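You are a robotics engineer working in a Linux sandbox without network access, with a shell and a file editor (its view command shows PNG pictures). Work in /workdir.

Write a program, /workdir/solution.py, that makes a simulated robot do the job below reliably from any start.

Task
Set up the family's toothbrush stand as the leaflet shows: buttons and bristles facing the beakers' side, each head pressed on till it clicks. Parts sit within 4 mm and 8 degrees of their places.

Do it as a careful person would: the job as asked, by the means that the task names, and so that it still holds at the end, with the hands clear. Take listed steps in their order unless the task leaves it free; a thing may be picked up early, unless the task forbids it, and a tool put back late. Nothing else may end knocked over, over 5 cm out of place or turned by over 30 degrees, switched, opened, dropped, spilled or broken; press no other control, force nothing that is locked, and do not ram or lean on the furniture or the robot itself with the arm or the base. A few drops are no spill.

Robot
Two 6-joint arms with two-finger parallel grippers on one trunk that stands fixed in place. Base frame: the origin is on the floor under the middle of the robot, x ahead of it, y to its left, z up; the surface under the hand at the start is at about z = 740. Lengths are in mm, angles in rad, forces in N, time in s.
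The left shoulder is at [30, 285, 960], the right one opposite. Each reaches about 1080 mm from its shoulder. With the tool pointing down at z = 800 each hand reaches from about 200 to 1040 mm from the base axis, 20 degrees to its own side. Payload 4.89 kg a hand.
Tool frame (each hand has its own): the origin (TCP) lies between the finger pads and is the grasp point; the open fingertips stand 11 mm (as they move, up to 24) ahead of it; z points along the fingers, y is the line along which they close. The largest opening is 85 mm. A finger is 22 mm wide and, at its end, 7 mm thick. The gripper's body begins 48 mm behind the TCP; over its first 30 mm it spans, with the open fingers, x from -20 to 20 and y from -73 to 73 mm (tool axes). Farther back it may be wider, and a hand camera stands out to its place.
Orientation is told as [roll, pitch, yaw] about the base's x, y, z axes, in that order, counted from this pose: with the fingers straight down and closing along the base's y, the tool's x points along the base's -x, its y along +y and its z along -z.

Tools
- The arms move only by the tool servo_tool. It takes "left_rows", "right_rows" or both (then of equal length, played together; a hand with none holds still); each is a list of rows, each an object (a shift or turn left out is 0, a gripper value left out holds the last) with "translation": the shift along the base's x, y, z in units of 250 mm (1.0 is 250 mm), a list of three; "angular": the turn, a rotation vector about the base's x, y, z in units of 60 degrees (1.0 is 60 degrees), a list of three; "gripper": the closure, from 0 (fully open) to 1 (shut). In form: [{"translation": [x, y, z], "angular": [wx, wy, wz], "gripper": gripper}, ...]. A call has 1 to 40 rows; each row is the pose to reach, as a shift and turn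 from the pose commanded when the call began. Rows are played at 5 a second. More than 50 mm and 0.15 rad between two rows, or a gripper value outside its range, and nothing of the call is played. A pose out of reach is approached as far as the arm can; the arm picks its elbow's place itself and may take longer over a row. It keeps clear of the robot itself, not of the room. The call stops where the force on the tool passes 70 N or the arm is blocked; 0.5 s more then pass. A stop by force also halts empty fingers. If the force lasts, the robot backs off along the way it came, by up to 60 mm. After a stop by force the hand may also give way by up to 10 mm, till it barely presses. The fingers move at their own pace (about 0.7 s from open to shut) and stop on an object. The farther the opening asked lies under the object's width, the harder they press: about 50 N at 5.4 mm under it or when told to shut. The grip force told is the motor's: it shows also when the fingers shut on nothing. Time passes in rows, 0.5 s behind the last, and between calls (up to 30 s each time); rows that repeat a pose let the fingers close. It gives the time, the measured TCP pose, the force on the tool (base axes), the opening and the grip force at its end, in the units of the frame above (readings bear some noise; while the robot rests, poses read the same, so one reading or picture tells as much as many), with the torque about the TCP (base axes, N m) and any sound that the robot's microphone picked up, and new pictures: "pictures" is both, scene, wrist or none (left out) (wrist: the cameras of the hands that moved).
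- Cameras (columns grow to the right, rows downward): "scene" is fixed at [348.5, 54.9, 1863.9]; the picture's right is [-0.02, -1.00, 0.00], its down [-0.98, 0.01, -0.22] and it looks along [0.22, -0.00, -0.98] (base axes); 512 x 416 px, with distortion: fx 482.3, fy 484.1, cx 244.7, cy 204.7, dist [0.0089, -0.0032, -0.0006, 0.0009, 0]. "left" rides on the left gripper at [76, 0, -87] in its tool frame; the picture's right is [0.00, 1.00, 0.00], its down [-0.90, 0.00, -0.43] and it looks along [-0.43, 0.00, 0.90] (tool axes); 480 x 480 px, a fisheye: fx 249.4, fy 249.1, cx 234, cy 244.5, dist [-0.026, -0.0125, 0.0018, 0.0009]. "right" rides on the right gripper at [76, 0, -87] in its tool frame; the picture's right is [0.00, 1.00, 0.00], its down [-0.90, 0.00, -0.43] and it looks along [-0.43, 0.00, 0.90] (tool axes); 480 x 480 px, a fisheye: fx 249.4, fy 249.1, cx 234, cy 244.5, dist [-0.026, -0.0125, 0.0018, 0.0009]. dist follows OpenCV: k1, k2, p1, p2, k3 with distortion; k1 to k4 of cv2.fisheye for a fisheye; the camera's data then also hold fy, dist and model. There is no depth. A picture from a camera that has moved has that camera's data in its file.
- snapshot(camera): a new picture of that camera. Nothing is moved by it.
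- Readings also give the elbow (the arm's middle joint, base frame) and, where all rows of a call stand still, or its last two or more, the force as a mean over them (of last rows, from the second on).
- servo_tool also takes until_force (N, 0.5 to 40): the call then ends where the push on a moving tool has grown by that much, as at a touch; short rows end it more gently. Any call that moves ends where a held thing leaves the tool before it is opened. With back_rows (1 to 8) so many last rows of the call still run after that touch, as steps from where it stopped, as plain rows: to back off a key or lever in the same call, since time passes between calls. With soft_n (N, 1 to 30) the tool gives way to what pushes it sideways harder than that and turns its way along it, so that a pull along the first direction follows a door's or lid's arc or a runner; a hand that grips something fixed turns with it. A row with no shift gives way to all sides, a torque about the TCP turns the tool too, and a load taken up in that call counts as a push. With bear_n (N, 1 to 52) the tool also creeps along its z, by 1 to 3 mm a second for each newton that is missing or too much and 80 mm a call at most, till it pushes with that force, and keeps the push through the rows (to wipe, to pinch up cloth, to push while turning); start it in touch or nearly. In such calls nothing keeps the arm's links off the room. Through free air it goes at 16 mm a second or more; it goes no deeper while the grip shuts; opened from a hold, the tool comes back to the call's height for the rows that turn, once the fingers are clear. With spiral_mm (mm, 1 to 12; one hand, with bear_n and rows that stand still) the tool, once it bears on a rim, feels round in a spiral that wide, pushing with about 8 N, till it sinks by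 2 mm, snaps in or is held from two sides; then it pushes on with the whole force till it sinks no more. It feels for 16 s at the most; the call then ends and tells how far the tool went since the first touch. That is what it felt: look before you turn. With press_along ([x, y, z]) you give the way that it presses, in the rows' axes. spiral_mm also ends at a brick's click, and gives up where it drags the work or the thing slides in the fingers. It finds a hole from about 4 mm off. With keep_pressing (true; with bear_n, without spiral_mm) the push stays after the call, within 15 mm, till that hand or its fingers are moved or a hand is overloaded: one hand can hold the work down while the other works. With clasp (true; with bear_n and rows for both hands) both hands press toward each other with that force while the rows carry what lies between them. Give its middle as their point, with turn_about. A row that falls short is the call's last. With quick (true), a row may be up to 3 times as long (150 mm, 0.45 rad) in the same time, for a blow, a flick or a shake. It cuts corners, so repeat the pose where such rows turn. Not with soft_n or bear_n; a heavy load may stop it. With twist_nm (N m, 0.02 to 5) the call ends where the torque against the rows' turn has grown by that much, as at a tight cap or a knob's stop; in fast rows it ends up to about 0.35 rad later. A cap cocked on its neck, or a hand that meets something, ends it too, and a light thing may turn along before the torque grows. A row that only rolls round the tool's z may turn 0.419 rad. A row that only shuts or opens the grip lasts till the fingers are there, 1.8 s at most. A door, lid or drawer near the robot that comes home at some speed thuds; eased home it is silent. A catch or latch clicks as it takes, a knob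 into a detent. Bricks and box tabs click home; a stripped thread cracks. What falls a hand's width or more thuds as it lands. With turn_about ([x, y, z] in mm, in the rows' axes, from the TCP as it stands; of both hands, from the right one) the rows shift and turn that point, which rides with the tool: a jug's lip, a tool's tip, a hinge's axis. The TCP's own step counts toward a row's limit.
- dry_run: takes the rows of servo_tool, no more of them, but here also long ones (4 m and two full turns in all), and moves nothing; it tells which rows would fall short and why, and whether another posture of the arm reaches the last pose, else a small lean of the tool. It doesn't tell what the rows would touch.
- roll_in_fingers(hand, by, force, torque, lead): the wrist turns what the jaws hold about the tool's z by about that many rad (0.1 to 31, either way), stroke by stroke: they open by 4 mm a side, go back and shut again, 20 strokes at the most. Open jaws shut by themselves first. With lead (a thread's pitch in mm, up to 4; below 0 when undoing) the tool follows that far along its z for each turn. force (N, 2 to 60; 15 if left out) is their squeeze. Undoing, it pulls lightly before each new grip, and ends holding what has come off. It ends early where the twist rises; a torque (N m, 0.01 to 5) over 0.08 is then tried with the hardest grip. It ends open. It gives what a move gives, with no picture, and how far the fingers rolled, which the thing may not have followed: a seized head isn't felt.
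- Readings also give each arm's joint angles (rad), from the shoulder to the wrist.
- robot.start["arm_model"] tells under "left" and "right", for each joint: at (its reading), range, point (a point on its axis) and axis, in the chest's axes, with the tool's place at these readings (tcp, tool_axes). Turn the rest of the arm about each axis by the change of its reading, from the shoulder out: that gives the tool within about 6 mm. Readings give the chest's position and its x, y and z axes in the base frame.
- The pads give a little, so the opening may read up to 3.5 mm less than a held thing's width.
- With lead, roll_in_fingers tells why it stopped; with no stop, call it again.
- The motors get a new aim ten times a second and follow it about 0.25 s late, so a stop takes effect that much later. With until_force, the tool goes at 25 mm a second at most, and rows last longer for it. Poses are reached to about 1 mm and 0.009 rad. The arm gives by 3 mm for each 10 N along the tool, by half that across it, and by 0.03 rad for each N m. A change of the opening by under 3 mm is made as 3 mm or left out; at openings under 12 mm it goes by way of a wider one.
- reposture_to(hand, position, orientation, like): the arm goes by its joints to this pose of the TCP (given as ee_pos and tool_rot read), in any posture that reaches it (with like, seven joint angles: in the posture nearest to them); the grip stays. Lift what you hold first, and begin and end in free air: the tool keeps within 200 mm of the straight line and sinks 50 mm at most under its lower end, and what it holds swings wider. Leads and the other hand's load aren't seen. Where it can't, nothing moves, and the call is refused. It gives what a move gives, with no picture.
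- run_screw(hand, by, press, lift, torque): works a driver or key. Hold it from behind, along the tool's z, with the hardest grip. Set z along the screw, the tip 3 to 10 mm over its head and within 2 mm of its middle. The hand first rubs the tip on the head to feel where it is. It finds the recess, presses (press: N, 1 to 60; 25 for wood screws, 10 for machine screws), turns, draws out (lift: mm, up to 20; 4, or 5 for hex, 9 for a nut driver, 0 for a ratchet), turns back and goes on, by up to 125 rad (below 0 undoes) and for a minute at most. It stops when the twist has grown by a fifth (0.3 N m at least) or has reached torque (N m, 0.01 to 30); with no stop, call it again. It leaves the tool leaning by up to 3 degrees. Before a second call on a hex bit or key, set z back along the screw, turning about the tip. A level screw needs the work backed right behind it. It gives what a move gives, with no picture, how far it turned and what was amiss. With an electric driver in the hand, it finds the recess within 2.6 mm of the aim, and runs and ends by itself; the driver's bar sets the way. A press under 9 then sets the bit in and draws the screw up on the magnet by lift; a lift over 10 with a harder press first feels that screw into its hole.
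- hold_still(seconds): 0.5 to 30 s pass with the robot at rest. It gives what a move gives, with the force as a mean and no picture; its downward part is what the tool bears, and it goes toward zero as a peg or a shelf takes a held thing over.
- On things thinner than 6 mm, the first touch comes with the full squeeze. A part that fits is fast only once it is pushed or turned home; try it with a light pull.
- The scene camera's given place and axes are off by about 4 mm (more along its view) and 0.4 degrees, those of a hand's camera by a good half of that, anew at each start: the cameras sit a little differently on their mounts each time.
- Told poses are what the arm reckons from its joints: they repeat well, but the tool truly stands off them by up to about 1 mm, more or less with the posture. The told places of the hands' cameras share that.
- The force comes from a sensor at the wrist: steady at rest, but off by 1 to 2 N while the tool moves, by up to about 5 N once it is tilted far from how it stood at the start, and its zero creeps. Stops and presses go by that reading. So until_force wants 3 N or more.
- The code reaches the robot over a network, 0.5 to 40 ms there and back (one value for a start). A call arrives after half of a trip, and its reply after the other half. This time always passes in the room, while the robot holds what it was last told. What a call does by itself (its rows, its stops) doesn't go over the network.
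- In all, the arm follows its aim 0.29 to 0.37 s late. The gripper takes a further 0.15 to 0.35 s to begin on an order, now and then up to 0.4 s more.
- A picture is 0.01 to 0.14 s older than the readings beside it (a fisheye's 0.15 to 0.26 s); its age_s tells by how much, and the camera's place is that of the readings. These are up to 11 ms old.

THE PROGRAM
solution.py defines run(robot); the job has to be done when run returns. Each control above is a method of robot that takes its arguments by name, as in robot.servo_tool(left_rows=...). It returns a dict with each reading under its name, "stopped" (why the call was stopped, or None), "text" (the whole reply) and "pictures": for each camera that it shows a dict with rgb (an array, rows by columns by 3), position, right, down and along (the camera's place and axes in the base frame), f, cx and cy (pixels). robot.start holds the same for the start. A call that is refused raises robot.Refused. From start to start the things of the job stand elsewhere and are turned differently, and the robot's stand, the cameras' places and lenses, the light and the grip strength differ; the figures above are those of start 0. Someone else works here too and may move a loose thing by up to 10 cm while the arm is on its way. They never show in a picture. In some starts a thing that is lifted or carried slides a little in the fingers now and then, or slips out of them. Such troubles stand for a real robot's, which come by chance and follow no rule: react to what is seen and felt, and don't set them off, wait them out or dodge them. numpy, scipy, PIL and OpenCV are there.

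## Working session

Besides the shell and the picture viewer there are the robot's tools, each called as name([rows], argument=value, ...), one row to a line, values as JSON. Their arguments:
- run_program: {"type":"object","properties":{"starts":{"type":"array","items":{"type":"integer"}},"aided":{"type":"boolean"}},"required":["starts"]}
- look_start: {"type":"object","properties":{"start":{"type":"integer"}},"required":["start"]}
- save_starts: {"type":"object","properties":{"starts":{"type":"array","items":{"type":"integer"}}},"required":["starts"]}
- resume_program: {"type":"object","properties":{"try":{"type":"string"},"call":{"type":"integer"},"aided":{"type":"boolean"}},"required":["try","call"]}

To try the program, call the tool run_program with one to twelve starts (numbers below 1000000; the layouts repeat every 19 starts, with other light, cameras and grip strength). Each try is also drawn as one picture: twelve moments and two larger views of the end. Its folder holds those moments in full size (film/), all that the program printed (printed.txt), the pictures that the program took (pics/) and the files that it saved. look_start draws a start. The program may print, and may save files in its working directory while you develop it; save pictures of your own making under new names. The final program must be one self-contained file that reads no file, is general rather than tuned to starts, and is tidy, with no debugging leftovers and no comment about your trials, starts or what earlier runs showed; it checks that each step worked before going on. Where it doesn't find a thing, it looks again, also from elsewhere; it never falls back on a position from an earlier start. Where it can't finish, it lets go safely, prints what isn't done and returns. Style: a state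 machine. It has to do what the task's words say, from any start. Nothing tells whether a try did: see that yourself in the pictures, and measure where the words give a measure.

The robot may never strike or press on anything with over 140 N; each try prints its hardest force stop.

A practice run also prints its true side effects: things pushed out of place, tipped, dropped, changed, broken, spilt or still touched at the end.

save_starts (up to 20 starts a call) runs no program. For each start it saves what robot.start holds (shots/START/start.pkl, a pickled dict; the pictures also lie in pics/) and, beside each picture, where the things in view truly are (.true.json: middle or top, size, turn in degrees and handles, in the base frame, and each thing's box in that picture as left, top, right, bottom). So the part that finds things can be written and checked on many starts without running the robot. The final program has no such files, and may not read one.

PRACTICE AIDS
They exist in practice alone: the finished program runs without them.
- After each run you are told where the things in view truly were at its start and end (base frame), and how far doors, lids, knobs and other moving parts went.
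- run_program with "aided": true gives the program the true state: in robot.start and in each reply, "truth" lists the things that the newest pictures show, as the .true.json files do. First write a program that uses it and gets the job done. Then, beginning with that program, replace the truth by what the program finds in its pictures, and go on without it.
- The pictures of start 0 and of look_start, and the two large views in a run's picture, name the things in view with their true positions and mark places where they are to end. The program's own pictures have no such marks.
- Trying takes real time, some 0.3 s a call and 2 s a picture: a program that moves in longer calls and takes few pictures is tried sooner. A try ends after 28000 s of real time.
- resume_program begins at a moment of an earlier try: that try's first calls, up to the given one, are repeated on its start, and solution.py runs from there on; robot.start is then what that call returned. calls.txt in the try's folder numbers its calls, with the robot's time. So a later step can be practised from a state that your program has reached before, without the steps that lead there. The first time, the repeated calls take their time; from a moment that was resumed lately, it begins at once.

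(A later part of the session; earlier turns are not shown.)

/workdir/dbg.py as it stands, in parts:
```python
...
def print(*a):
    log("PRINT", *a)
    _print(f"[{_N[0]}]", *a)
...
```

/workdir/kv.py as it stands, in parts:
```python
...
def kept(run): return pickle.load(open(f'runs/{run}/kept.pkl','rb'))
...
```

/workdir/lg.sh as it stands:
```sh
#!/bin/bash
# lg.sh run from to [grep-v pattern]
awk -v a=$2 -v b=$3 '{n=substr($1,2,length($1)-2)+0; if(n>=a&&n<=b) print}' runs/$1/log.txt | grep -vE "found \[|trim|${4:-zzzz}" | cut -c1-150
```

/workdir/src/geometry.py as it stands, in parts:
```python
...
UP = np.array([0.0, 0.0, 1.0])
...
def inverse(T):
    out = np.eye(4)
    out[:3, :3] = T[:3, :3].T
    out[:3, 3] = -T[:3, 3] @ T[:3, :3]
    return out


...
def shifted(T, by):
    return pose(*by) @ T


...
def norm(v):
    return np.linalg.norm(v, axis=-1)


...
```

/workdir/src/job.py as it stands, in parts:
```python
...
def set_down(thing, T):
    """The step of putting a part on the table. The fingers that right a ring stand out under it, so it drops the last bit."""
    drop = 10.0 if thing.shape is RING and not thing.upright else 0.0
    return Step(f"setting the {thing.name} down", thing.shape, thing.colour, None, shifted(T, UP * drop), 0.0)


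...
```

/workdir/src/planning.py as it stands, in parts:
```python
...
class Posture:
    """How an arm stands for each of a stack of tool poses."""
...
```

run_program(starts=[0,1,2,3,4,5,6,7])

```text
start 0: the program ran to its end; ended at 1386 s after 523 calls; force stops 0; side effects: none; picture: runs/017_start0/film.png
truly, at the start (base frame, mm): toothbrush stand middle [612.0, 58.0, 760.0], turned 129.0 degrees; pink toothbrush handle middle [751.0, 493.0, 819.0], turned -99.0 degrees; pink marker ring middle [734.0, -137.0, 744.0], turned 141.0 degrees; head cover middle [547.0, 361.0, 753.0], turned 25.0 degrees; blue toothbrush handle middle [784.0, 321.0, 819.0], turned -64.0 degrees; blue marker ring middle [571.0, -188.0, 744.0], turned -80.0 degrees; head cover middle [695.0, 267.0, 753.0], turned -77.0 degrees; green toothbrush handle middle [855.0, 312.0, 819.0], turned -106.0 degrees; green marker ring middle [541.0, -253.0, 744.0], turned 99.0 degrees; head cover middle [752.0, 406.0, 753.0], turned 123.0 degrees; purple rinsing beaker middle [548.0, 429.0, 780.0], turned 78.0 degrees; teal rinsing beaker middle [824.0, 171.0, 780.0], turned -137.0 degrees; clear hood middle [499.0, -159.0, 779.0], turned 54.0 degrees; red toothpaste tube middle [534.0, -300.0, 806.0], turned -10.0 degrees; brush head middle [672.0, -148.0, 788.0], turned -106.0 degrees; brush head middle [659.0, -192.0, 788.0], turned -106.0 degrees
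truly, at the end (base frame, mm): toothbrush stand middle [612.0, 58.0, 760.0], turned 129.0 degrees; pink toothbrush handle middle [650.0, -48.0, 827.0], turned 130.0 degrees; head cover middle [577.0, 48.0, 945.0], turned -51.0 degrees; blue toothbrush handle middle [612.0, -1.0, 827.0], turned 130.0 degrees; blue marker ring middle [612.0, -1.0, 882.0], turned -77.0 degrees; head cover middle [617.0, 2.0, 945.0], turned -50.0 degrees; green toothbrush handle middle [573.0, 45.0, 827.0], turned 130.0 degrees; green marker ring middle [574.0, 45.0, 882.0], turned 175.0 degrees; head cover middle [654.0, -44.0, 945.0], turned 130.0 degrees; purple rinsing beaker middle [702.0, -2.0, 788.0], turned 75.0 degrees; teal rinsing beaker middle [654.0, 56.0, 788.0], turned -165.0 degrees; clear hood middle [613.0, -130.0, 767.0], turned 151.0 degrees; red toothpaste tube middle [519.0, 110.0, 814.0], turned -49.0 degrees; brush head middle [552.0, -126.0, 747.0], turned -88.0 degrees; brush head middle [652.0, -46.0, 921.0], turned 130.0 degrees; brush head middle [614.0, 1.0, 921.0], turned 130.0 degrees
[104] Carry: the hand has lost its load (practice)
[149] Insert: the green ring doesn't go into its place
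[218] Carry: the hand has lost its load (practice)
[454] Carry: the hand has lost its load (practice)
[522] Not done: spare head 2, hood

start 1: the program ran to its end; ended at 1467 s after 568 calls; force stops 0; side effects: none; picture: runs/017_start1/film.png
truly, at the start (base frame, mm): toothbrush stand middle [590.0, 50.0, 760.0], turned 70.0 degrees; pink toothbrush handle middle [734.0, 351.0, 819.0], turned -51.0 degrees; pink marker ring middle [512.0, -439.0, 744.0], turned -62.0 degrees; head cover middle [687.0, 279.0, 753.0], turned -173.0 degrees; blue toothbrush handle middle [742.0, 120.0, 819.0], turned -68.0 degrees; blue marker ring middle [533.0, -148.0, 744.0], turned 156.0 degrees; head cover middle [444.0, 6.0, 753.0], turned -85.0 degrees; green toothbrush handle middle [775.0, 240.0, 819.0], turned -122.0 degrees; green marker ring middle [686.0, -505.0, 744.0], turned 128.0 degrees; head cover middle [697.0, 412.0, 753.0], turned -156.0 degrees; purple rinsing beaker middle [584.0, 331.0, 780.0], turned 101.0 degrees; teal rinsing beaker middle [494.0, 397.0, 780.0], turned -108.0 degrees; clear hood middle [714.0, -282.0, 779.0], turned -150.0 degrees; red toothpaste tube middle [764.0, -73.0, 806.0], turned -147.0 degrees; brush head middle [619.0, -269.0, 788.0], turned -90.0 degrees; brush head middle [619.0, -315.0, 788.0], turned -90.0 degrees
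truly, at the end (base frame, mm): toothbrush stand middle [590.0, 50.0, 760.0], turned 70.0 degrees; pink toothbrush handle middle [519.0, -35.0, 827.0], turned 68.0 degrees; pink marker ring middle [519.0, -35.0, 882.0], turned -52.0 degrees; head cover middle [545.0, 20.0, 945.0], turned -110.0 degrees; blue toothbrush handle middle [540.0, 21.0, 827.0], turned 69.0 degrees; blue marker ring middle [539.0, 21.0, 882.0], turned 152.0 degrees; head cover middle [524.0, -37.0, 945.0], turned -110.0 degrees; green toothbrush handle middle [560.0, 77.0, 827.0], turned 68.0 degrees; green marker ring middle [560.0, 77.0, 882.0], turned -16.0 degrees; head cover middle [565.0, 75.0, 945.0], turned -109.0 degrees; purple rinsing beaker middle [584.0, -57.0, 788.0], turned 99.0 degrees; teal rinsing beaker middle [610.0, 13.0, 788.0], turned -107.0 degrees; clear hood middle [649.0, 122.0, 802.0], turned 70.0 degrees; red toothpaste tube middle [589.0, 157.0, 814.0], turned -111.0 degrees; brush head middle [543.0, 20.0, 921.0], turned 70.0 degrees; brush head middle [563.0, 76.0, 921.0], turned 71.0 degrees
[98] Approach: the green ring is not where it was
[126] Carry: the hand has lost its load (practice)
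[173] Insert: the green ring doesn't go into its place
[344] Carry: the hand has lost its load (practice)
[457] Carry: the hand has lost its load (practice)
[567] The toothbrush stand is set up.

start 2: the program ran to its end; ended at 2227 s after 771 calls; force stops 0; side effects: none; picture: runs/017_start2/film.png
truly, at the start (base frame, mm): toothbrush stand middle [771.0, 94.0, 760.0], turned 177.0 degrees; pink toothbrush handle middle [768.0, 409.0, 819.0], turned -108.0 degrees; pink marker ring middle [752.0, -462.0, 744.0], turned 25.0 degrees; head cover middle [619.0, 259.0, 753.0], turned 115.0 degrees; blue toothbrush handle middle [780.0, 239.0, 819.0], turned -88.0 degrees; blue marker ring middle [761.0, -59.0, 744.0], turned -168.0 degrees; head cover middle [661.0, 210.0, 753.0], turned 17.0 degrees; green toothbrush handle middle [614.0, 210.0, 819.0], turned -62.0 degrees; green marker ring middle [526.0, -240.0, 744.0], turned 55.0 degrees; head cover middle [545.0, 320.0, 753.0], turned 47.0 degrees; purple rinsing beaker middle [863.0, 320.0, 780.0], turned -105.0 degrees; teal rinsing beaker middle [537.0, 388.0, 780.0], turned -94.0 degrees; clear hood middle [758.0, -330.0, 779.0], turned 90.0 degrees; red toothpaste tube middle [504.0, 48.0, 806.0], turned 105.0 degrees; brush head middle [614.0, -183.0, 788.0], turned -88.0 degrees; brush head middle [616.0, -229.0, 788.0], turned -88.0 degrees
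truly, at the end (base frame, mm): toothbrush stand middle [771.0, 94.0, 760.0], turned 177.0 degrees; pink toothbrush handle middle [874.0, 51.0, 827.0], turned 178.0 degrees; pink marker ring middle [874.0, 51.0, 882.0], turned 22.0 degrees; head cover middle [874.0, 56.0, 945.0], turned 176.0 degrees; blue toothbrush handle middle [814.0, 54.0, 827.0], turned 178.0 degrees; blue marker ring middle [814.0, 54.0, 882.0], turned -168.0 degrees; head cover middle [815.0, 59.0, 945.0], turned -4.0 degrees; green toothbrush handle middle [754.0, 57.0, 827.0], turned 177.0 degrees; green marker ring middle [754.0, 57.0, 882.0], turned 12.0 degrees; head cover middle [755.0, 62.0, 945.0], turned -4.0 degrees; purple rinsing beaker middle [876.0, 119.0, 788.0], turned -105.0 degrees; teal rinsing beaker middle [801.0, 124.0, 788.0], turned -101.0 degrees; clear hood middle [685.0, 129.0, 802.0], turned 177.0 degrees; red toothpaste tube middle [573.0, 116.0, 756.0], turned 136.0 degrees; brush head middle [874.0, 54.0, 921.0], turned 177.0 degrees; brush head middle [814.0, 57.0, 921.0], turned 177.0 degrees
[24] Carry: the left arm stopped in row 8 (left hand): the held thing left the tool; the commanded pose is now the measured one
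[87] Carry: the hand has lost its load (practice)
[135] Approach: the pink ring is not where it was
[188] Carry: the left arm stopped in row 4 (left hand): the held thing left the tool; the commanded pose is now the measured one
[408] Carry: the hand has lost its load (practice)
[431] Grasp: the right arm stopped in row 6 (right hand): the held thing left the tool; the commanded pose is now the measured one
[545] Align: the right arm stopped in row 4 (right hand): the arm was blocked (forearm on something outside); the commanded pose is now the measured one
[559] Align: the right arm stopped in row 4 (right hand): the arm was blocked (forearm on something outside); the commanded pose is now the measured one
[573] Align: the right arm stopped in row 4 (right hand): the arm was blocked (forearm on something outside); the commanded pose is now the measured one
[575] Recover: the right arm stopped in row 27 (right hand): the arm was blocked (forearm on something outside); the commanded pose is now the measured one
[577] Recover: the right arm stopped in row 28 (right hand): the arm was blocked (forearm on something outside); the commanded pose is now the measured one
[578] Recover: the right arm stopped in row 6 (right hand): the held thing left the tool; the commanded pose is now the measured one
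[613] Align: the head doesn't go into its place
[710] Carry: the hand has lost its load (practice)
[770] Not done: spare head 2, tube

start 3: the program ran to its end; ended at 1570 s after 619 calls; force stops 0; side effects: none; picture: runs/017_start3/film.png
truly, at the start (base frame, mm): toothbrush stand middle [746.0, -1.0, 760.0], turned -90.0 degrees; pink toothbrush handle middle [924.0, 318.0, 819.0], turned -84.0 degrees; pink marker ring middle [612.0, 116.0, 744.0], turned 174.0 degrees; head cover middle [591.0, 448.0, 753.0], turned -48.0 degrees; blue toothbrush handle middle [742.0, 198.0, 819.0], turned -80.0 degrees; blue marker ring middle [632.0, -421.0, 744.0], turned 41.0 degrees; head cover middle [619.0, 159.0, 753.0], turned 129.0 degrees; green toothbrush handle middle [989.0, 298.0, 819.0], turned -59.0 degrees; green marker ring middle [598.0, -91.0, 744.0], turned 157.0 degrees; head cover middle [768.0, 356.0, 753.0], turned -96.0 degrees; purple rinsing beaker middle [835.0, 233.0, 780.0], turned -14.0 degrees; teal rinsing beaker middle [609.0, 348.0, 780.0], turned 161.0 degrees; clear hood middle [584.0, -351.0, 779.0], turned 90.0 degrees; red toothpaste tube middle [606.0, -133.0, 806.0], turned 179.0 degrees; brush head middle [821.0, -190.0, 788.0], turned -117.0 degrees; brush head middle [801.0, -231.0, 788.0], turned -117.0 degrees
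truly, at the end (base frame, mm): toothbrush stand middle [746.0, -1.0, 760.0], turned -90.0 degrees; pink toothbrush handle middle [784.0, 104.0, 827.0], turned -90.0 degrees; pink marker ring middle [784.0, 104.0, 882.0], turned 174.0 degrees; head cover middle [779.0, -16.0, 946.0], turned -90.0 degrees; blue toothbrush handle middle [784.0, 44.0, 827.0], turned -90.0 degrees; blue marker ring middle [783.0, 44.0, 882.0], turned -45.0 degrees; head cover middle [778.0, 104.0, 945.0], turned 90.0 degrees; green toothbrush handle middle [784.0, -15.0, 827.0], turned -91.0 degrees; green marker ring middle [784.0, -16.0, 882.0], turned 160.0 degrees; head cover middle [778.0, 44.0, 945.0], turned -90.0 degrees; purple rinsing beaker middle [715.0, 103.0, 788.0], turned -17.0 degrees; teal rinsing beaker middle [716.0, 28.0, 788.0], turned 169.0 degrees; clear hood middle [715.0, -89.0, 802.0], turned 90.0 degrees; red toothpaste tube middle [784.0, -101.0, 814.0], turned -89.0 degrees; brush head middle [718.0, -71.0, 797.0], turned -90.0 degrees; brush head middle [718.0, -107.0, 797.0], turned -91.0 degrees
[57] Carry: the hand has lost its load (practice)
[97] Insert: the green handle doesn't go into its place
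[119] Approach: the green handle is not where it was
[204] Carry: the hand has lost its load (practice)
[250] Insert: the blue ring doesn't go into its place
[580] Carry: the hand has lost its load (practice)
[618] The toothbrush stand is set up.

start 4: the program ran to its end; ended at 2528 s after 918 calls; force stops 0; side effects: none; picture: runs/017_start4/film.png
truly, at the start (base frame, mm): toothbrush stand middle [627.0, 80.0, 760.0], turned 106.0 degrees; pink toothbrush handle middle [702.0, 441.0, 819.0], turned -83.0 degrees; pink marker ring middle [442.0, -22.0, 744.0], turned 75.0 degrees; head cover middle [574.0, 283.0, 753.0], turned 164.0 degrees; blue toothbrush handle middle [772.0, 141.0, 819.0], turned -95.0 degrees; blue marker ring middle [485.0, 122.0, 744.0], turned -180.0 degrees; head cover middle [706.0, 289.0, 753.0], turned 98.0 degrees; green toothbrush handle middle [785.0, 260.0, 819.0], turned -92.0 degrees; green marker ring middle [598.0, -137.0, 744.0], turned -28.0 degrees; head cover middle [720.0, 372.0, 753.0], turned -82.0 degrees; purple rinsing beaker middle [455.0, 209.0, 780.0], turned 89.0 degrees; teal rinsing beaker middle [411.0, 299.0, 780.0], turned -69.0 degrees; clear hood middle [445.0, -123.0, 779.0], turned -20.0 degrees; red toothpaste tube middle [463.0, -222.0, 806.0], turned -125.0 degrees; brush head middle [546.0, -135.0, 788.0], turned -95.0 degrees; brush head middle [541.0, -181.0, 788.0], turned -95.0 degrees
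truly, at the end (base frame, mm): toothbrush stand middle [627.0, 80.0, 760.0], turned 106.0 degrees; pink toothbrush handle middle [621.0, -31.0, 827.0], turned 106.0 degrees; pink marker ring middle [620.0, -31.0, 882.0], turned 79.0 degrees; head cover middle [592.0, 86.0, 945.0], turned -74.0 degrees; blue toothbrush handle middle [603.0, 26.0, 827.0], turned 109.0 degrees; blue marker ring middle [604.0, 26.0, 882.0], turned 47.0 degrees; head cover middle [608.0, 28.0, 945.0], turned 106.0 degrees; green toothbrush handle middle [587.0, 84.0, 827.0], turned 106.0 degrees; green marker ring middle [587.0, 84.0, 882.0], turned -21.0 degrees; head cover middle [625.0, -30.0, 945.0], turned -73.0 degrees; purple rinsing beaker middle [685.0, -11.0, 788.0], turned 88.0 degrees; teal rinsing beaker middle [665.0, 61.0, 788.0], turned -60.0 degrees; clear hood middle [479.0, 1.0, 779.0], turned 180.0 degrees; red toothpaste tube middle [562.0, 166.0, 814.0], turned -73.0 degrees; brush head middle [624.0, 190.0, 798.0], turned 106.0 degrees; brush head middle [641.0, 141.0, 777.0], turned 14.0 degrees
[42] Carry: the hand has lost its load (practice)
[113] Carry: the hand has lost its load (practice)
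[159] Insert: the blue ring doesn't go into its place
[209] Insert: the blue ring doesn't go into its place
[270] Approach: the green ring can't be made out
[466] Click: the spare head 1 doesn't click
[569] Align: the hood doesn't go into its place
[609] Align: the hood doesn't go into its place
[649] Align: the hood doesn't go into its place
[689] Align: the hood doesn't go into its place
[729] Align: the hood doesn't go into its place
[756] Carry: the left arm stopped in row 5 (left hand): the held thing left the tool; the commanded pose is now the measured one
[802] Insert: the hood doesn't go into its place
[878] Carry: the hand has lost its load (practice)
[917] Not done: spare head 1, hood

start 5: the program ran to its end; ended at 1621 s after 580 calls; force stops 0; side effects: none; picture: runs/017_start5/film.png
truly, at the start (base frame, mm): toothbrush stand middle [767.0, 66.0, 760.0], turned 86.0 degrees; pink toothbrush handle middle [842.0, 459.0, 819.0], turned -101.0 degrees; pink marker ring middle [531.0, -38.0, 744.0], turned -130.0 degrees; head cover middle [898.0, 484.0, 753.0], turned 165.0 degrees; blue toothbrush handle middle [623.0, 390.0, 819.0], turned -85.0 degrees; blue marker ring middle [458.0, -52.0, 744.0], turned 37.0 degrees; head cover middle [469.0, 307.0, 753.0], turned -100.0 degrees; green toothbrush handle middle [676.0, 379.0, 819.0], turned -109.0 degrees; green marker ring middle [618.0, -361.0, 744.0], turned -22.0 degrees; head cover middle [579.0, 291.0, 753.0], turned -156.0 degrees; purple rinsing beaker middle [483.0, 184.0, 780.0], turned -152.0 degrees; teal rinsing beaker middle [546.0, 415.0, 780.0], turned 180.0 degrees; clear hood middle [766.0, -249.0, 779.0], turned -130.0 degrees; red toothpaste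 tube middle [552.0, 27.0, 806.0], turned -17.0 degrees; brush head middle [635.0, -103.0, 788.0], turned -104.0 degrees; brush head middle [623.0, -147.0, 788.0], turned -104.0 degrees
truly, at the end (base frame, mm): toothbrush stand middle [767.0, 66.0, 760.0], turned 86.0 degrees; pink toothbrush handle middle [721.0, -35.0, 827.0], turned 86.0 degrees; pink marker ring middle [722.0, -36.0, 882.0], turned -133.0 degrees; head cover middle [736.0, 83.0, 945.0], turned 86.0 degrees; blue toothbrush handle middle [725.0, 24.0, 827.0], turned 86.0 degrees; blue marker ring middle [726.0, 24.0, 882.0], turned 30.0 degrees; head cover middle [727.0, -36.0, 945.0], turned -94.0 degrees; green toothbrush handle middle [730.0, 84.0, 827.0], turned 86.0 degrees; green marker ring middle [730.0, 84.0, 882.0], turned -27.0 degrees; head cover middle [731.0, 24.0, 945.0], turned -93.0 degrees; purple rinsing beaker middle [790.0, -40.0, 788.0], turned -155.0 degrees; teal rinsing beaker middle [795.0, 36.0, 788.0], turned -44.0 degrees; clear hood middle [657.0, -93.0, 779.0], turned -149.0 degrees; red toothpaste tube middle [108.0, -197.0, 58.0], turned 6.0 degrees; brush head middle [728.0, 24.0, 921.0], turned 86.0 degrees; brush head middle [733.0, 83.0, 921.0], turned 86.0 degrees
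[311] Carry: the hand has lost its load (practice)
[388] Carry: the hand has lost its load (practice)
[451] Carry: the hand has lost its load (practice)
[579] Not done: hood, tube

start 6: the program ran to its end; ended at 1708 s after 679 calls; force stops 0; side effects: none; picture: runs/017_start6/film.png
truly, at the start (base frame, mm): toothbrush stand middle [718.0, 19.0, 760.0], turned -59.0 degrees; pink toothbrush handle middle [923.0, 375.0, 819.0], turned -110.0 degrees; pink marker ring middle [589.0, -218.0, 744.0], turned -127.0 degrees; head cover middle [559.0, 304.0, 753.0], turned -104.0 degrees; blue toothbrush handle middle [936.0, 134.0, 819.0], turned -88.0 degrees; blue marker ring middle [844.0, -448.0, 744.0], turned -149.0 degrees; head cover middle [636.0, 499.0, 753.0], turned 115.0 degrees; green toothbrush handle middle [816.0, 332.0, 819.0], turned -62.0 degrees; green marker ring middle [583.0, -394.0, 744.0], turned -33.0 degrees; head cover middle [693.0, 495.0, 753.0], turned 130.0 degrees; purple rinsing beaker middle [530.0, 86.0, 780.0], turned -126.0 degrees; teal rinsing beaker middle [932.0, 205.0, 780.0], turned -121.0 degrees; clear hood middle [797.0, -289.0, 779.0], turned 6.0 degrees; red toothpaste tube middle [767.0, -190.0, 806.0], turned 84.0 degrees; brush head middle [700.0, -209.0, 788.0], turned -104.0 degrees; brush head middle [689.0, -254.0, 788.0], turned -104.0 degrees
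truly, at the end (base frame, mm): toothbrush stand middle [722.0, 16.0, 760.0], turned -58.0 degrees; pink toothbrush handle middle [699.0, 125.0, 827.0], turned -58.0 degrees; pink marker ring middle [699.0, 125.0, 882.0], turned -123.0 degrees; head cover middle [758.0, 21.0, 945.0], turned 122.0 degrees; blue toothbrush handle middle [731.0, 75.0, 827.0], turned -57.0 degrees; blue marker ring middle [730.0, 75.0, 882.0], turned -152.0 degrees; head cover middle [694.0, 122.0, 945.0], turned 124.0 degrees; green toothbrush handle middle [762.0, 24.0, 827.0], turned -58.0 degrees; green marker ring middle [762.0, 24.0, 882.0], turned 3.0 degrees; head cover middle [727.0, 72.0, 945.0], turned 123.0 degrees; purple rinsing beaker middle [641.0, 88.0, 788.0], turned -131.0 degrees; teal rinsing beaker middle [682.0, 24.0, 788.0], turned 170.0 degrees; clear hood middle [744.0, -74.0, 805.0], turned -58.0 degrees; red toothpaste tube middle [808.0, -48.0, 814.0], turned 121.0 degrees; brush head middle [755.0, -88.0, 797.0], turned -58.0 degrees; brush head middle [736.0, -58.0, 797.0], turned -58.0 degrees
[102] Carry: the hand has lost its load (practice)
[243] Approach: the cover is not where it was
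[269] Carry: the hand has lost its load (practice)
[345] Align: the cover doesn't go into its place
[395] Insert: the cover doesn't go into its place
[553] Carry: the hand has lost its load (practice)
[599] Insert: the teal beaker doesn't go into its place
[678] The toothbrush stand is set up.

start 7: the program ran to its end; ended at 1360 s after 512 calls; force stops 0; side effects: none; picture: runs/017_start7/film.png
truly, at the start (base frame, mm): toothbrush stand middle [653.0, 2.0, 760.0], turned 102.0 degrees; pink toothbrush handle middle [765.0, 360.0, 819.0], turned -63.0 degrees; pink marker ring middle [493.0, -58.0, 744.0], turned -140.0 degrees; head cover middle [488.0, 231.0, 753.0], turned 55.0 degrees; blue toothbrush handle middle [732.0, 219.0, 819.0], turned -116.0 degrees; blue marker ring middle [845.0, -304.0, 744.0], turned 105.0 degrees; head cover middle [518.0, 45.0, 753.0], turned -173.0 degrees; green toothbrush handle middle [670.0, 320.0, 819.0], turned -122.0 degrees; green marker ring middle [489.0, -388.0, 744.0], turned 137.0 degrees; head cover middle [874.0, 365.0, 753.0], turned 154.0 degrees; purple rinsing beaker middle [659.0, 454.0, 780.0], turned 116.0 degrees; teal rinsing beaker middle [489.0, 305.0, 780.0], turned 110.0 degrees; clear hood middle [504.0, -161.0, 779.0], turned -108.0 degrees; red toothpaste tube middle [585.0, -254.0, 806.0], turned 4.0 degrees; brush head middle [715.0, -206.0, 788.0], turned -86.0 degrees; brush head middle [718.0, -252.0, 788.0], turned -86.0 degrees
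truly, at the end (base frame, mm): toothbrush stand middle [653.0, 2.0, 760.0], turned 102.0 degrees; pink toothbrush handle middle [637.0, -108.0, 827.0], turned 102.0 degrees; pink marker ring middle [637.0, -109.0, 882.0], turned -136.0 degrees; head cover middle [631.0, -50.0, 945.0], turned 102.0 degrees; blue toothbrush handle middle [625.0, -50.0, 827.0], turned 101.0 degrees; blue marker ring middle [625.0, -50.0, 882.0], turned 102.0 degrees; head cover middle [643.0, -107.0, 945.0], turned 101.0 degrees; green toothbrush handle middle [612.0, 9.0, 827.0], turned 103.0 degrees; green marker ring middle [612.0, 10.0, 882.0], turned 131.0 degrees; head cover middle [763.0, -51.0, 750.0], turned -71.0 degrees; purple rinsing beaker middle [704.0, -93.0, 788.0], turned 107.0 degrees; teal rinsing beaker middle [630.0, 269.0, 25.0], turned 74.0 degrees; clear hood middle [664.0, 94.0, 802.0], turned -78.0 degrees; red toothpaste tube middle [595.0, 92.0, 814.0], turned -78.0 degrees; brush head middle [640.0, -107.0, 921.0], turned 103.0 degrees; brush head middle [666.0, 76.0, 798.0], turned 102.0 degrees
[41] Carry: the hand has lost its load (practice)
[237] Carry: the hand has lost its load (practice)
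[290] Grasp: the fingers don't hold the cover as they should
[441] Carry: the hand has lost its load (practice)
[511] Not done: cover on the green handle, teal beaker
```

```bash
cd /workdir && for s in 0 1 2 3 4 5 6 7; do echo "--- $s"; grep -hE "DROP|== setting|identified|sought|gone" runs/017_start$s/log.txt | cut -c1-110 | sed -E 's/\[\[.*//' | awk '{k=$0; sub(/^\[[0-9]+\] /,"",k); if(k!=p) print; p=k}' | tr '\n' ';' | sed 's/setting the //g; s/  */ /g' | cut -c1-1700; echo; done
```

```text
--- 0
[23] DROPS ['green ring', 'hood', 'head on the pink handle'];[101] DROP green ring [ 542.4 -252.9 898.6];[114] sought green ring ;[118] identified green ring [ 550.8 -252. 748.2] 90 68 0.99 4;[118] == green ring down right 0 6.0 60;[163] sought green ring ;[169] identified green ring [500.2 -40.6 748.3] 90 90 0.99 4;[169] == green ring down left 0 7.3 50;[191] identified green ring [503. -42.9 744.6] 0 -61 0.95 4;[215] DROP head [ 673.9 -142.2 983.6];[228] sought head ;[231] identified head [ 555.1 -125.3 746.9] 90 107 0.98 3;[451] DROP hood [ 498.5 -157.6 983.8];[464] sought hood ;[467] identified hood [ 613.1 -130.4 766.4] 90 -119 0.84 3;

--- 1
[22] DROPS ['cover on the blue handle', 'hood', 'green ring'];[108] gone green ring;[108] sought green ring ;[114] identified green ring [ 744. -498. 744.9] 0 20 0.86 4;[123] DROP green ring [ 737. -478.9 953.6];[136] sought green ring ;[142] identified green ring [ 654.5 -554.2 748.6] 90 -121 0.95 4;[142] == green ring down right 0 0.0 90;[187] sought green ring ;[191] identified green ring [760.4 39. 748.1] 90 -48 0.9 4;[191] == green ring down right 0 9.3 50;[212] identified green ring [ 680.8 -159.1 744.7] 0 -75 0.99 4;[341] DROP cover [698.3 412.2 942.8];[354] sought cover ;[359] identified cover [696.1 411.5 753.8] 0 19 0.86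 4;[454] DROP hood [ 713.2 -280.8 883. ];[467] sought hood ;[472] identified hood [ 666.6 -217.1 760.6] 90 139 0.83 4;[472] == hood down right 90 12.5 60;[492] identified hood [ 677.8 -160.3 779.1] 0 89 0.83 4;

--- 2
[23] DROPS ['tube', 'blue handle', 'spare head 2'];[34] sought pink handle ;[39] identified pink handle [683.7 310.7 753.8] 90 -174 0.74 4;[39] == pink handle down right 0 6.7 50;[60] identified pink handle [621.7 -59.8 805.2] 0 3 0.98 4;[84] DROP blue handle [780.9 232.5 876.7];[97] sought blue handle ;[101] identified blue handle [780.4 232.3 805.1] 0 -93 0.89 3;[145] gone pink ring;[145] sought pink ring ;[149] identified pink ring [ 830.4 -507.4 744.8] 0 45 0.99 3;[198] sought green ring ;[202] identified green ring [ 525.8 -238. 744.8] 0 -15 0.97 4;[405] DROP head [ 630.8 -178.1 884.2];[418] sought head ;[423] identified head [ 562.5 -199.2 747.5] 90 -103 0.92 4;[423] == head down right 0 9.1 40;[441] sought head ;[446] identified head [ 565. -195.2 747.6] 90 -102 0.93 4;[446] == head down right 0 11.1 40;[466] identified head [600.4 -35.1 749.6] 85 21 0.34 4;[475] sought head ;[479] identified head [566.5 -48.4 747.2] 90 -158 0.93 3;[479] == head down right 0 7.3 40;[500] identified head [605. -39.9 749.7] 85 93 0.36 4;[509] sought head ;[514] identified head [604. -8.1 747.4] 90 89 0.92 4;[514] == head down right 0 6.7 50;[534] identified head [655.2 -47.2 750.2] 85 -15 0.9 4;[534] == head down right 0 6.2 50;[588] sought head ;[591] identified head [695.4 4.5 746.9] 90 28 0.87 3;[591] == head down left 0 1.7 90;[627] sought head ;[632] identified head [624.9 -67.4 747.5] 90 95 0.89 4;[632] == head down left 0 6.8 50;[707] DROP tube [531.7 51.3 878.2];[720] gone head;[720] sought head ;[720] sought tube ;[725] identified tube [572.7 116.3 756.6] 90 46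 0.72 4;

--- 3
[23] DROPS ['green handle', 'blue ring', 'tube'];[54] DROP green handle [ 947. 235.2 1004.5];[67] sought green handle ;[72] identified green handle [965.1 319.4 754.5] 90 73 0.97 4;[72] == green handle down left 0 3.5 120;[111] gone cover;[111] sought green handle ;[111] sought cover ;[116] identified green handle [600.3 25.2 754.5] 90 90 0.91 4;[116] == green handle down left 0 6.7 50;[129] gone green handle;[129] gone pink ring;[129] sought green handle ;[129] sought pink ring ;[134] identified green handle [562.7 104.8 754.5] 90 90 0.94 4;[134] == green handle down right 0 6.7 50;[156] identified green handle [600.8 -0.9 805. ] 0 95 0.81 4;[177] identified pink ring [628. 107.7 744.9] 0 -163 0.99 4;[201] DROP blue ring [ 653.1 -354.2 953.7];[214] sought blue ring ;[219] identified blue ring [ 656.9 -351.2 748.3] 90 12 0.9 4;[219] == blue ring down right 0 0.0 90;[264] sought blue ring ;[269] identified blue ring [599.2 0.1 748.3] 90 93 0.73 4;[269] == blue ring down left 0 6.6 40;[291] identified blue ring [599.4 -0.3 744.7] 0 -147 0.8 4;[412] identified cover [636.2 170.6 754.2] 0 95 0.99 4;[577] DROP tube [ 641.2 -127. 934.1];[590] sought tube ;[594] identified tube [ 640.3 -127. 806.5] 0 -167 0.72 3;

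--- 4
[23] DROPS ['blue ring', 'tube', 'blue handle'];[39] DROP blue handle [730. 118.7 876.6];[52] sought blue handle ;[57] identified blue handle [726.8 126.6 805.3] 0 -139 0.88 4;[110] DROP blue ring [487.4 121.1 857.9];[123] sought blue ring ;[128] identified blue ring [486.7 127.2 748.4] 90 -38 0.97 4;[128] == blue ring down left 0 0.0 90;[173] sought blue ring ;[178] identified blue ring [479.8 -0.7 748.6] 90 -91 0.95 4;[178] == blue ring down right 0 0.0 90;[223] sought blue ring ;[229] identified blue ring [480.6 0.2 748.5] 90 90 1.0 4;[229] == blue ring down left 0 6.6 40;[251] identified blue ring [477.6 -2.5 744.8] 0 -60 0.95 4;[280] gone green ring;[280] sought green ring ;[283] identified green ring [ 628.5 -191. 744.6] 0 25 0.96 3;[476] gone head;[476] gone cover;[476] sought head False;[476] sought cover ;[481] identified cover [403.6 92.1 752.9] 90 -162 0.9 4;[481] == cover down left 90 6.6 40;[503] identified cover [479.4 0.2 754.2] 0 178 0.98 4;[583] sought head False;[583] sought hood ;[588] identified hood [759.8 201.2 779.7] 0 106 0.78 4;[623] sought head ;[623] sought hood ;[628] identified hood [760.1 202.1 779.5] 0 105 0.74 4;[663] sought hood ;[668] identified hood [761.6 197.9 779.7] 0 106 0.77 4;[703] sought hood ;[708] identified hood [761.4 198.2 779.6] 0 105 0.76 4;[743] gone head;[743] sought head False;[743] sought hood ;[748] identified hood [757.5 198.7 779.8] 0 -75 0.79 4;[766] sought head False;[766] sought hood ;[771] identified hood [847.4 176.1 761.4] 90 29 0.85 4;[771] == hood down left 90 0.0 90;[816] sought head ;[816] sought hood ;[820] identified hood [481.1 18.6 761. ] 90 89 0.84 3;[820] == hood down left 90 6.6 50;[875] DROP tube [ 

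--- 5
[23] DROPS ['hood', 'tube', 'teal beaker'];[308] DROP hood [ 766.4 -246.6 978.8];[321] sought hood ;[325] identified hood [656.6 -92.5 778.5] 97 -64 0.8 3;[385] DROP teal beaker [ 544.2 414.1 1000.5];[398] sought teal beaker ;[404] identified teal beaker [518.8 526.7 765.3] 87 103 0.76 4;[404] == teal beaker down left 0 6.2 40;[423] identified teal beaker [603. 124.9 780. ] 0 -156 0.74 4;[448] DROP tube [600.5 64.3 878.1];[461] sought tube ;[465] identified tube [505.3 8.8 751.9] 96 -117 0.52 3;[465] == tube down left 90 7.4 50;[484] identified tube [579.9 51.1 752.1] 96 -102 0.14 4;[493] sought tube ;[498] identified tube [620.7 145.5 752.3] 96 54 0.53 4;[498] == tube down left 90 7.4 50;[517] identified tube [575.3 63.6 752.1] 96 104 0.17 4;[526] sought tube ;[531] identified tube [530.3 124.1 752.2] 96 142 0.44 4;[531] == tube down right 90 7.4 50;[552] identified tube [631. 9.6 806. ] 0 -155 0.1 4;[561] sought tube False;

--- 6
[22] DROPS ['green ring', 'cover on the blue handle', 'teal beaker'];[99] DROP green ring [ 584.5 -394.3 891. ];[112] sought green ring ;[118] identified green ring [ 592.2 -390.4 744.9] 0 -80 0.96 4;[253] gone cover;[253] sought cover ;[258] identified cover [633.3 485.7 753.8] 0 121 0.9 4;[266] DROP cover [558.8 305. 943.3];[279] sought cover ;[284] identified cover [509.6 321.2 750.8] 90 99 0.84 4;[299] == cover down left 0 6.6 40;[320] identified cover [581.9 -61.5 754. ] 180 178 1.0 4;[320] == cover down right 0 6.5 135;[359] sought cover ;[364] identified cover [560.6 -39.4 751. ] 90 89 0.98 4;[364] == cover down right 0 0.0 90;[409] sought cover ;[414] identified cover [561.4 -40.7 751.2] 90 134 0.95 4;[414] == cover down right 0 6.7 50;[434] identified cover [577.8 -60.1 754.2] 0 -2 0.98 4;[550] DROP teal beaker [932.3 206.4 986.8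];[563] sought teal beaker ;[568] identified teal beaker [959.3 301.9 764.6] 87 75 0.8 4;[568] == teal beaker down left 0 0.8 90;[613] sought teal beaker ;[617] identified teal beaker [582. -63.3 765.8] 87 89 0.89 4;[617] == teal beaker down left 0 6.4 50;[639] identified teal beaker [560.1 -19.7 780.2] 0 75 0.85 4;

--- 7
[22] DROPS ['cover on the pink handle', 'blue handle', 'teal beaker'];[38] DROP blue handle [714.7 178.7 877.6];[51] sought blue handle ;[56] identified blue handle [712.5 183.4 805.1] 0 -147 0.77 4;[234] DROP cover [871.3 367.3 977.8];[247] sought cover ;[250] identified cover [763.2 -51.5 753.6] 0 16 0.63 3;[304] identified cover [763.5 -50.1 750.9] 90 106 0.82 3;[438] DROP teal beaker [486.5 304.6 884.5];[451] sought teal beaker False;
```

```bash
cd /workdir && ./lg.sh 017_start0 118 152 "head pan|refit|slide" | head -50; echo; ./lg.sh 017_start1 142 176 "head pan|refit|slide" | head -40
```

```text
[118]   lies green ring [(np.float64(1.05), np.float64(0.81), 90), (np.float64(1.05), np.float64(0.81), 90), (np.float64(1.04), np.float64(0.81), 90),
[118]   identified green ring [ 550.8 -252.   748.2] 90 68 0.99 4
[118] == setting the green ring down right 0 6.0 60
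[124] grip 15.7 23.4 [-0.2  1.3  0.3]
[127]   miss -0.5 -0.1 42.4 / 0.0 -0.3 -0.0
[129]   miss 0.2 0.0 5.6 / 0.0 -0.3 -0.0
[132]   insert [0 0] False -0.1 of 0.0 [ 0.  -0.3  0. ]
[135]   miss 0.1 0.1 41.8 / -0.1 0.1 0.2
[137]   miss -0.1 -0.3 4.6 / -0.1 0.1 0.2
[140]   insert [0 0] False -0.4 of 0.0 [-0.1  0.5 -0.3]
[143]   miss -0.6 0.0 42.6 / -0.1 -0.2 -0.0
[145]   miss 0.4 0.3 5.4 / -0.1 -0.2 -0.1
[148]   insert [0 0] False -0.6 of 0.0 [ 0.3  0.6 -0.9]
[149] PRINT Insert: the green ring doesn't go into its place

[142]   lies green ring [(np.float64(0.89), np.float64(0.63), 90), (np.float64(0.77), np.float64(0.63), 91), (np.float64(0.74), np.float64(0.57), 19),
[142]   identified green ring [ 654.5 -554.2  748.6] 90 -121 0.95 4
[142] == setting the green ring down right 0 0.0 90
[148] grip 15.5 16.1 [ 0.2  0.2 -0.4]
[151]   miss -0.2 -0.0 42.5 / 0.0 -0.3 -0.0
[153]   miss 0.6 0.1 5.3 / 0.1 0.2 -0.1
[156]   insert [0 0] False 0.1 of 0.0 [ 0.1 -0.5 -0.2]
[159]   miss 0.2 -0.0 41.6 / 0.1 -0.6 -0.2
[161]   miss -0.2 0.5 5.2 / 0.1 -0.0 0.2
[164]   insert [0 0] False 0.1 of 0.0 [ 0.3 -0.5 -0.1]
[167]   miss -0.5 -0.5 42.1 / 0.0 -0.8 0.0
[169]   miss -0.1 -0.4 4.9 / 0.0 0.1 -0.1
[172]   insert [0 0] False -0.3 of 0.0 [-0.9  0.2 -0.6]
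[173] PRINT Insert: the green ring doesn't go into its place
```

```bash
cd /workdir && cat kv.py; ls runs/017_start0/film | head -30; ls runs/017_start0/pics | wc -l; sed -n 1,5p runs/017_start0/calls.txt | cut -c1-200; ./lg.sh 017_start2 534 548 "head pan|refit|slide"; ./lg.sh 017_start4 440 467 "head pan|refit|slide"
```

```text
"""kv.py run call[:name] ... : overlays of kept fits"""
from dev import *
SH=dict(STAND=STAND,RACK=RACK,HANDLE=HANDLE,RING=RING,HEAD=HEAD,COVER=COVER,HOOD=HOOD,BEAKER=BEAKER,TUBE=TUBE)
def brief(T): return " ".join(f"{v:.1f}" for v in T[:3,3])+" / "+" ".join(f"{v:.1f}" for v in Rotation.from_matrix(T[:3,:3]).as_rotvec()/DEG)
def kept(run): return pickle.load(open(f'runs/{run}/kept.pkl','rb'))
def rec(run,k):
    h=FakeHand();h.mount=k['mount'];h.name=k['hand']
    fs=sorted(glob.glob(f"runs/{run}/pics/*_{k['hand']}.png"),key=lambda f:int(os.path.basename(f).split('_')[0]))
    num=lambda f:int(os.path.basename(f).split('_')[0])
    fs=[f for f in fs if k['call']<=num(f)<=k['call']*1.35+10]
    if 'eye' in k: f=min(fs,key=lambda f:norm(np.array(json.load(open(f[:-3]+'json'))['position'])-k['eye'])+1e-5*num(f))
    else:
        t=Thing('',SH[k['shape']],k['colour'])
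        def sc(f):
            _,_,o,ok=measure_edges(t,k['after'],view(f,h,k['gap']),[],1.5);return (ok/(1+(o/.4)**2)).sum()
        f=max([f for f in fs if abs(num(f)-k["call"]*1.13)<14],key=sc)
    v=view(f,h,k['gap']);h.load=None
    if k['load']:
        h.load=Thing('load',SH[k['load'][0]],k['load'][1]);h.held=k['load'][2]
        if not k['own']: raw=v.raw;v=v.without(h.load,h.held)
    t=Thing(k['name'],SH[k['shape']],k['colour'])
    blocks=list(k['room'])+[b for n,s,c,T,me in k['things'] if not me for b in Thing(n,SH[s],c,T).blocks()]
    return v,t,blocks
OFF=0
if __name__=='__main__':
    run=sys.argv[1];K=kept(run);ims=[];size=int(os.environ.get('SZ',70));s=int(os.environ.get('S',3))
    for a in sys.argv[2:]:
        c,_,n=a.partition(':')
        ks=[k for k in K if k['call']==int(c) and n in k['name']]
        v,t,b=rec(run,ks[0]);mid=apply(ks[0]['after'],t.shape.middle)
        im=overlay(v,[],s,mid,size=size) if os.environ.get('RAW') else None
        if im is not None: ims.append(im)
        im=overlay(v,[(t,ks[0]['after'])],s,mid,b,1.5,size);cv2.putText(im,a,(4,14),0,.5,(255,255,255));ims.append(im)
    mont(ims,int(os.environ.get('C',3)),'v/a.png')
00_0s.png
01_44s.png
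02_96s.png
03_153s.png
04_216s.png
05_318s.png
06_498s.png
07_685s.png
08_892s.png
09_1061s.png
10_1239s.png
11_1386s.png
486
1 3.3 s servo_tool
2 6.0 s servo_tool
3 8.3 s servo_tool
4 10.4 s servo_tool
5 12.7 s servo_tool
[534]   lies head [(np.float64(0.83), np.float64(0.68), 85), (np.float64(0.73), np.float64(0.71), 84), (np.float64(0.67), np.float64(0.63), 83), (np.f
[534]   identified head [655.2 -47.2 750.2] 85 -15 0.9 4
[534] == setting the head down right 0 6.2 50
[540] grip 12.8 35.1 [-3.1 -1.9 -2.1]
[543]   miss 0.1 -0.6 41.5 / -0.0 -0.1 0.3
[545] TEXT the right forearm leant on something, up to 72 N
[545] TEXT hardest press of base, trunk or arm so far: 71 N
[545] TEXT stops so far: 1
[545] TEXT stopped in row 4 (right hand): the arm was blocked (forearm on something outside); the commanded pose is now the measured one
[545] PRINT Align: the right arm stopped in row 4 (right hand): the arm was blocked (forearm on something outside); the commanded pose is now the meas
[546] TEXT hardest press of base, trunk or arm so far: 71 N
[546] TEXT stops so far: 1
[547] TEXT hardest press of base, trunk or arm so far: 71 N
[547] TEXT stops so far: 1
[548] TEXT hardest press of base, trunk or arm so far: 71 N
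[548] TEXT stops so far: 1
[444]   miss -0.2 -0.2 59.0 / 0.1 -0.1 -0.1
[446]   miss -0.0 -0.4 21.9 / 0.1 -0.1 -0.1
[449]   insert [0 0] True 8.9 of 17.0 [0.  0.3 0. ]
[466] PRINT Click: the spare head 1 doesn't click
[467] TEXT heard: thud
```

```bash
cd /workdir && cat > g1.py <<'EOF'
from kv import *
K=kept('017_start2')
for k in K:
    if k['call']==543 and k['own']:
        tool=k['before']@inverse(k['load'][2]);break
print(tool.round(2))
for dz in (0,-20,-36):
    T=shifted(tool,UP*dz);a=Posture(-1,T[None])
    print(dz,a.stretch,a.roll,a.radius);print(np.c_[a.centres[0],a.radii].round(0)[:5])
print([(n,T[:3,3].round()) for n,s,c,T,me in k['things'] if norm(T[:2,3]-tool[:2,3])<400][:4])
EOF
python g1.py; ls runs/017_start2/film; grep -n "" runs/017_start2/calls.txt | sed -n '545p'; ./lg.sh 017_start4 425 467 "head pan" | cut -c1-120
```

```text
[[ -0.44  -0.     0.9  601.49]
 [  0.     1.     0.01 -60.07]
 [ -0.9    0.    -0.44 796.33]
 [  0.     0.     0.     1.  ]]
0 [439.16] [-0.26] [483.07]
[[ 342.  -87.  815.   50.]
 [ 333.  -93.  798.   48.]
 [ 377. -144.  815.   48.]
 [ 412. -201.  815.   60.]
 [ 403. -207.  880.   48.]]
-20 [446.15] [-0.26] [483.07]
[[ 342.  -87.  795.   50.]
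 [ 333.  -93.  778.   48.]
 [ 377. -144.  795.   48.]
 [ 412. -201.  795.   60.]
 [ 405. -206.  860.   48.]]
-36 [452.3] [-0.26] [483.07]
[[ 342.  -87.  779.   50.]
 [ 333.  -93.  762.   48.]
 [ 377. -144.  779.   48.]
 [ 412. -201.  779.   60.]
 [ 406. -205.  844.   48.]]
[('stand', array([770.,  94., 740.])), ('rack', array([ 619., -275.,  740.])), ('head', array([754.,  57., 887.])), ('head', array([702., 123., 764.]))]
00_0s.png
01_67s.png
02_130s.png
03_210s.png
04_334s.png
05_523s.png
06_734s.png
07_953s.png
08_1189s.png
09_1463s.png
10_1815s.png
11_2227s.png
545:545 1520.6 s servo_tool
[426]   slide -4.5 0.68 0.28
[426]   refit stand 0.4 0.6 0.6 / -0.0 0.0 0.5 0.53 0.80 0.91 538
[426]   refit head 0.1 0.4 0.0 / 0.0 -0.0 0.0 0.72 0.85 0.98 48
[426]   miss 0.4 -1.6 30.0 / -0.2 -0.1 -0.2
[428]   slide -10.0 0.73 0.23
[428]   refit stand -0.0 0.0 0.2 / -0.0 0.0 0.0 0.83 0.84 0.94 553
[428]   refit head -0.0 -0.2 -0.0 / 0.0 -0.0 -0.0 0.72 0.72 0.92 57
[428]   miss -0.3 -0.1 30.2 / 0.0 0.3 -0.2
[431]   insert [0 0] True 0.5 of 25.5 [-0.1 -0.1  1. ]
[433]   refit cover -0.1 0.3 -0.2 / 0.4 -0.7 0.5 0.82 0.94 1.00 100
[433]   verify 0.1 0.4 -0.2 / 0.4 -0.7 0.5 (array([0.8]), array([0.6])) 
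[433] == spare head 1 left 90 0.7 0
[436]   refit rack 0.2 0.2 0.0 / -0.0 0.0 -0.0 0.89 0.91 1.00 266
[436]   refit head -0.0 0.2 -0.0 / 0.0 0.0 1.5 0.71 0.72 0.96 114
[439] grip 13.2 28.1 [-0.1  0.2  0.5]
[439]   refit head 0.7 -0.1 0.0 / -0.0 -0.1 0.1 0.49 0.59 0.81 83
[441]   slide -10.0 0.27 0.48
[443]   slide -9.5 0.29 0.52
[443]   refit head -3.2 0.0 4.1 / 0.0 -37.0 -0.0 0.30 0.60 0.83 24
[444]   slide 5.5 0.08 0.08
[444]   refit stand 0.2 0.4 0.3 / -0.0 0.0 0.0 0.78 0.90 0.97 446
[444]   miss -0.2 -0.2 59.0 / 0.1 -0.1 -0.1
[446]   slide 6.0 0.08 0.10
[446]   refit stand 0.2 0.3 0.2 / -0.0 0.0 -0.0 0.76 0.89 0.95 541
[446]   miss -0.0 -0.4 21.9 / 0.1 -0.1 -0.1
[449]   insert [0 0] True 8.9 of 17.0 [0.  0.3 0. ]
[451]   refit stand -0.1 -0.4 0.0 / -0.0 0.0 0.0 0.77 0.90 0.97 484
[456]   refit stand -0.1 0.2 0.2 / -0.0 0.0 0.0 0.86 0.90 0.96 480
[461]   refit stand 0.1 -0.1 0.2 / -0.0 0.0 -0.1 0.87 0.90 0.96 482
[466] PRINT Click: the spare head 1 doesn't click
[467] TEXT heard: thud
```

```bash
cd /workdir && RAW=1 SZ=80 S=2 C=4 python kv.py 017_start4 439:head 443:head && cp v/a.png v/b.png; ./lg.sh 017_start2 446 535 "head pan|hardest|stops so|lies|sought|rack|stand" | cut -c1-100
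```

```text
[446]   identified head [ 565.  -195.2  747.6] 90 -102 0.93 4
[446] == setting the head down right 0 11.1 40
[449]   refit head -0.5 -1.6 0.0 / -0.0 0.0 -0.1 0.52 0.67 0.80 169
[452] grip 13.6 33.3 [ 0.7 -2.6  0.6]
[452]   refit head 0.1 -0.2 0.0 / 0.0 0.1 -0.6 0.47 0.50 0.65 54
[454]   slide -4.0 0.62 0.36
[454]   refit head 0.1 0.2 2.3 / -0.1 0.8 -0.0 0.42 0.65 0.79 58
[455]   slide -4.0 0.65 0.39
[455]   miss -0.8 0.2 42.1 / -0.0 0.4 -0.1
[457]   slide -4.0 0.66 0.41
[457]   miss 0.3 -0.0 5.1 / -0.1 -0.1 -0.1
[459]   insert [0 0] True 3.8 of 0.0 [ 0.1  0.3 -2.1]
[466]   identified head [600.4 -35.1 749.6] 85 21 0.34 4
[479]   identified head [566.5 -48.4 747.2] 90 -158 0.93 3
[479] == setting the head down right 0 7.3 40
[482]   refit head -0.7 -0.5 0.0 / -0.0 0.0 0.3 0.53 0.69 0.81 170
[485] grip 13.2 33.7 [ 2.5  1.  -0.6]
[485]   refit head 0.3 0.3 0.0 / -0.0 0.0 0.2 0.39 0.51 0.72 54
[487]   slide 2.0 0.60 0.40
[487]   refit head 0.1 -0.2 2.9 / 0.1 0.7 0.0 0.43 0.61 0.81 61
[488]   slide -4.5 0.62 0.36
[488]   miss -0.4 -0.1 42.1 / 0.1 -0.1 -0.0
[490]   slide -4.5 0.61 0.35
[490]   miss 0.6 0.0 5.3 / 0.0 -0.1 -0.0
[492]   insert [0 0] True 3.1 of 0.0 [0.2 0.  0.3]
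[500]   identified head [605.  -39.9 749.7] 85 93 0.36 4
[514]   identified head [604.   -8.1 747.4] 90 89 0.92 4
[514] == setting the head down right 0 6.7 50
[517]   refit head 0.4 0.7 0.0 / -0.0 0.0 -0.2 0.54 0.68 0.97 116
[520] grip 12.8 35.3 [ 1.1  3.4 -0.2]
[520]   refit head 0.2 -0.1 -0.0 / 0.0 0.0 0.0 0.67 0.67 0.91 51
[522]   slide -2.0 0.59 0.44
[522]   refit head -0.0 0.0 -0.2 / -0.0 0.6 0.0 0.56 0.63 0.90 52
[523]   slide 4.0 0.56 0.53
[523]   miss 0.3 -0.2 41.5 / 0.1 -0.1 0.1
[525]   slide -11.0 0.65 0.41
[525]   miss -0.1 -0.3 5.0 / 0.1 -0.1 0.2
[527]   insert [0 0] True 0.4 of 0.0 [ 0.7 -0.5  0.9]
[534]   identified head [655.2 -47.2 750.2] 85 -15 0.9 4
[534] == setting the head down right 0 6.2 50
```

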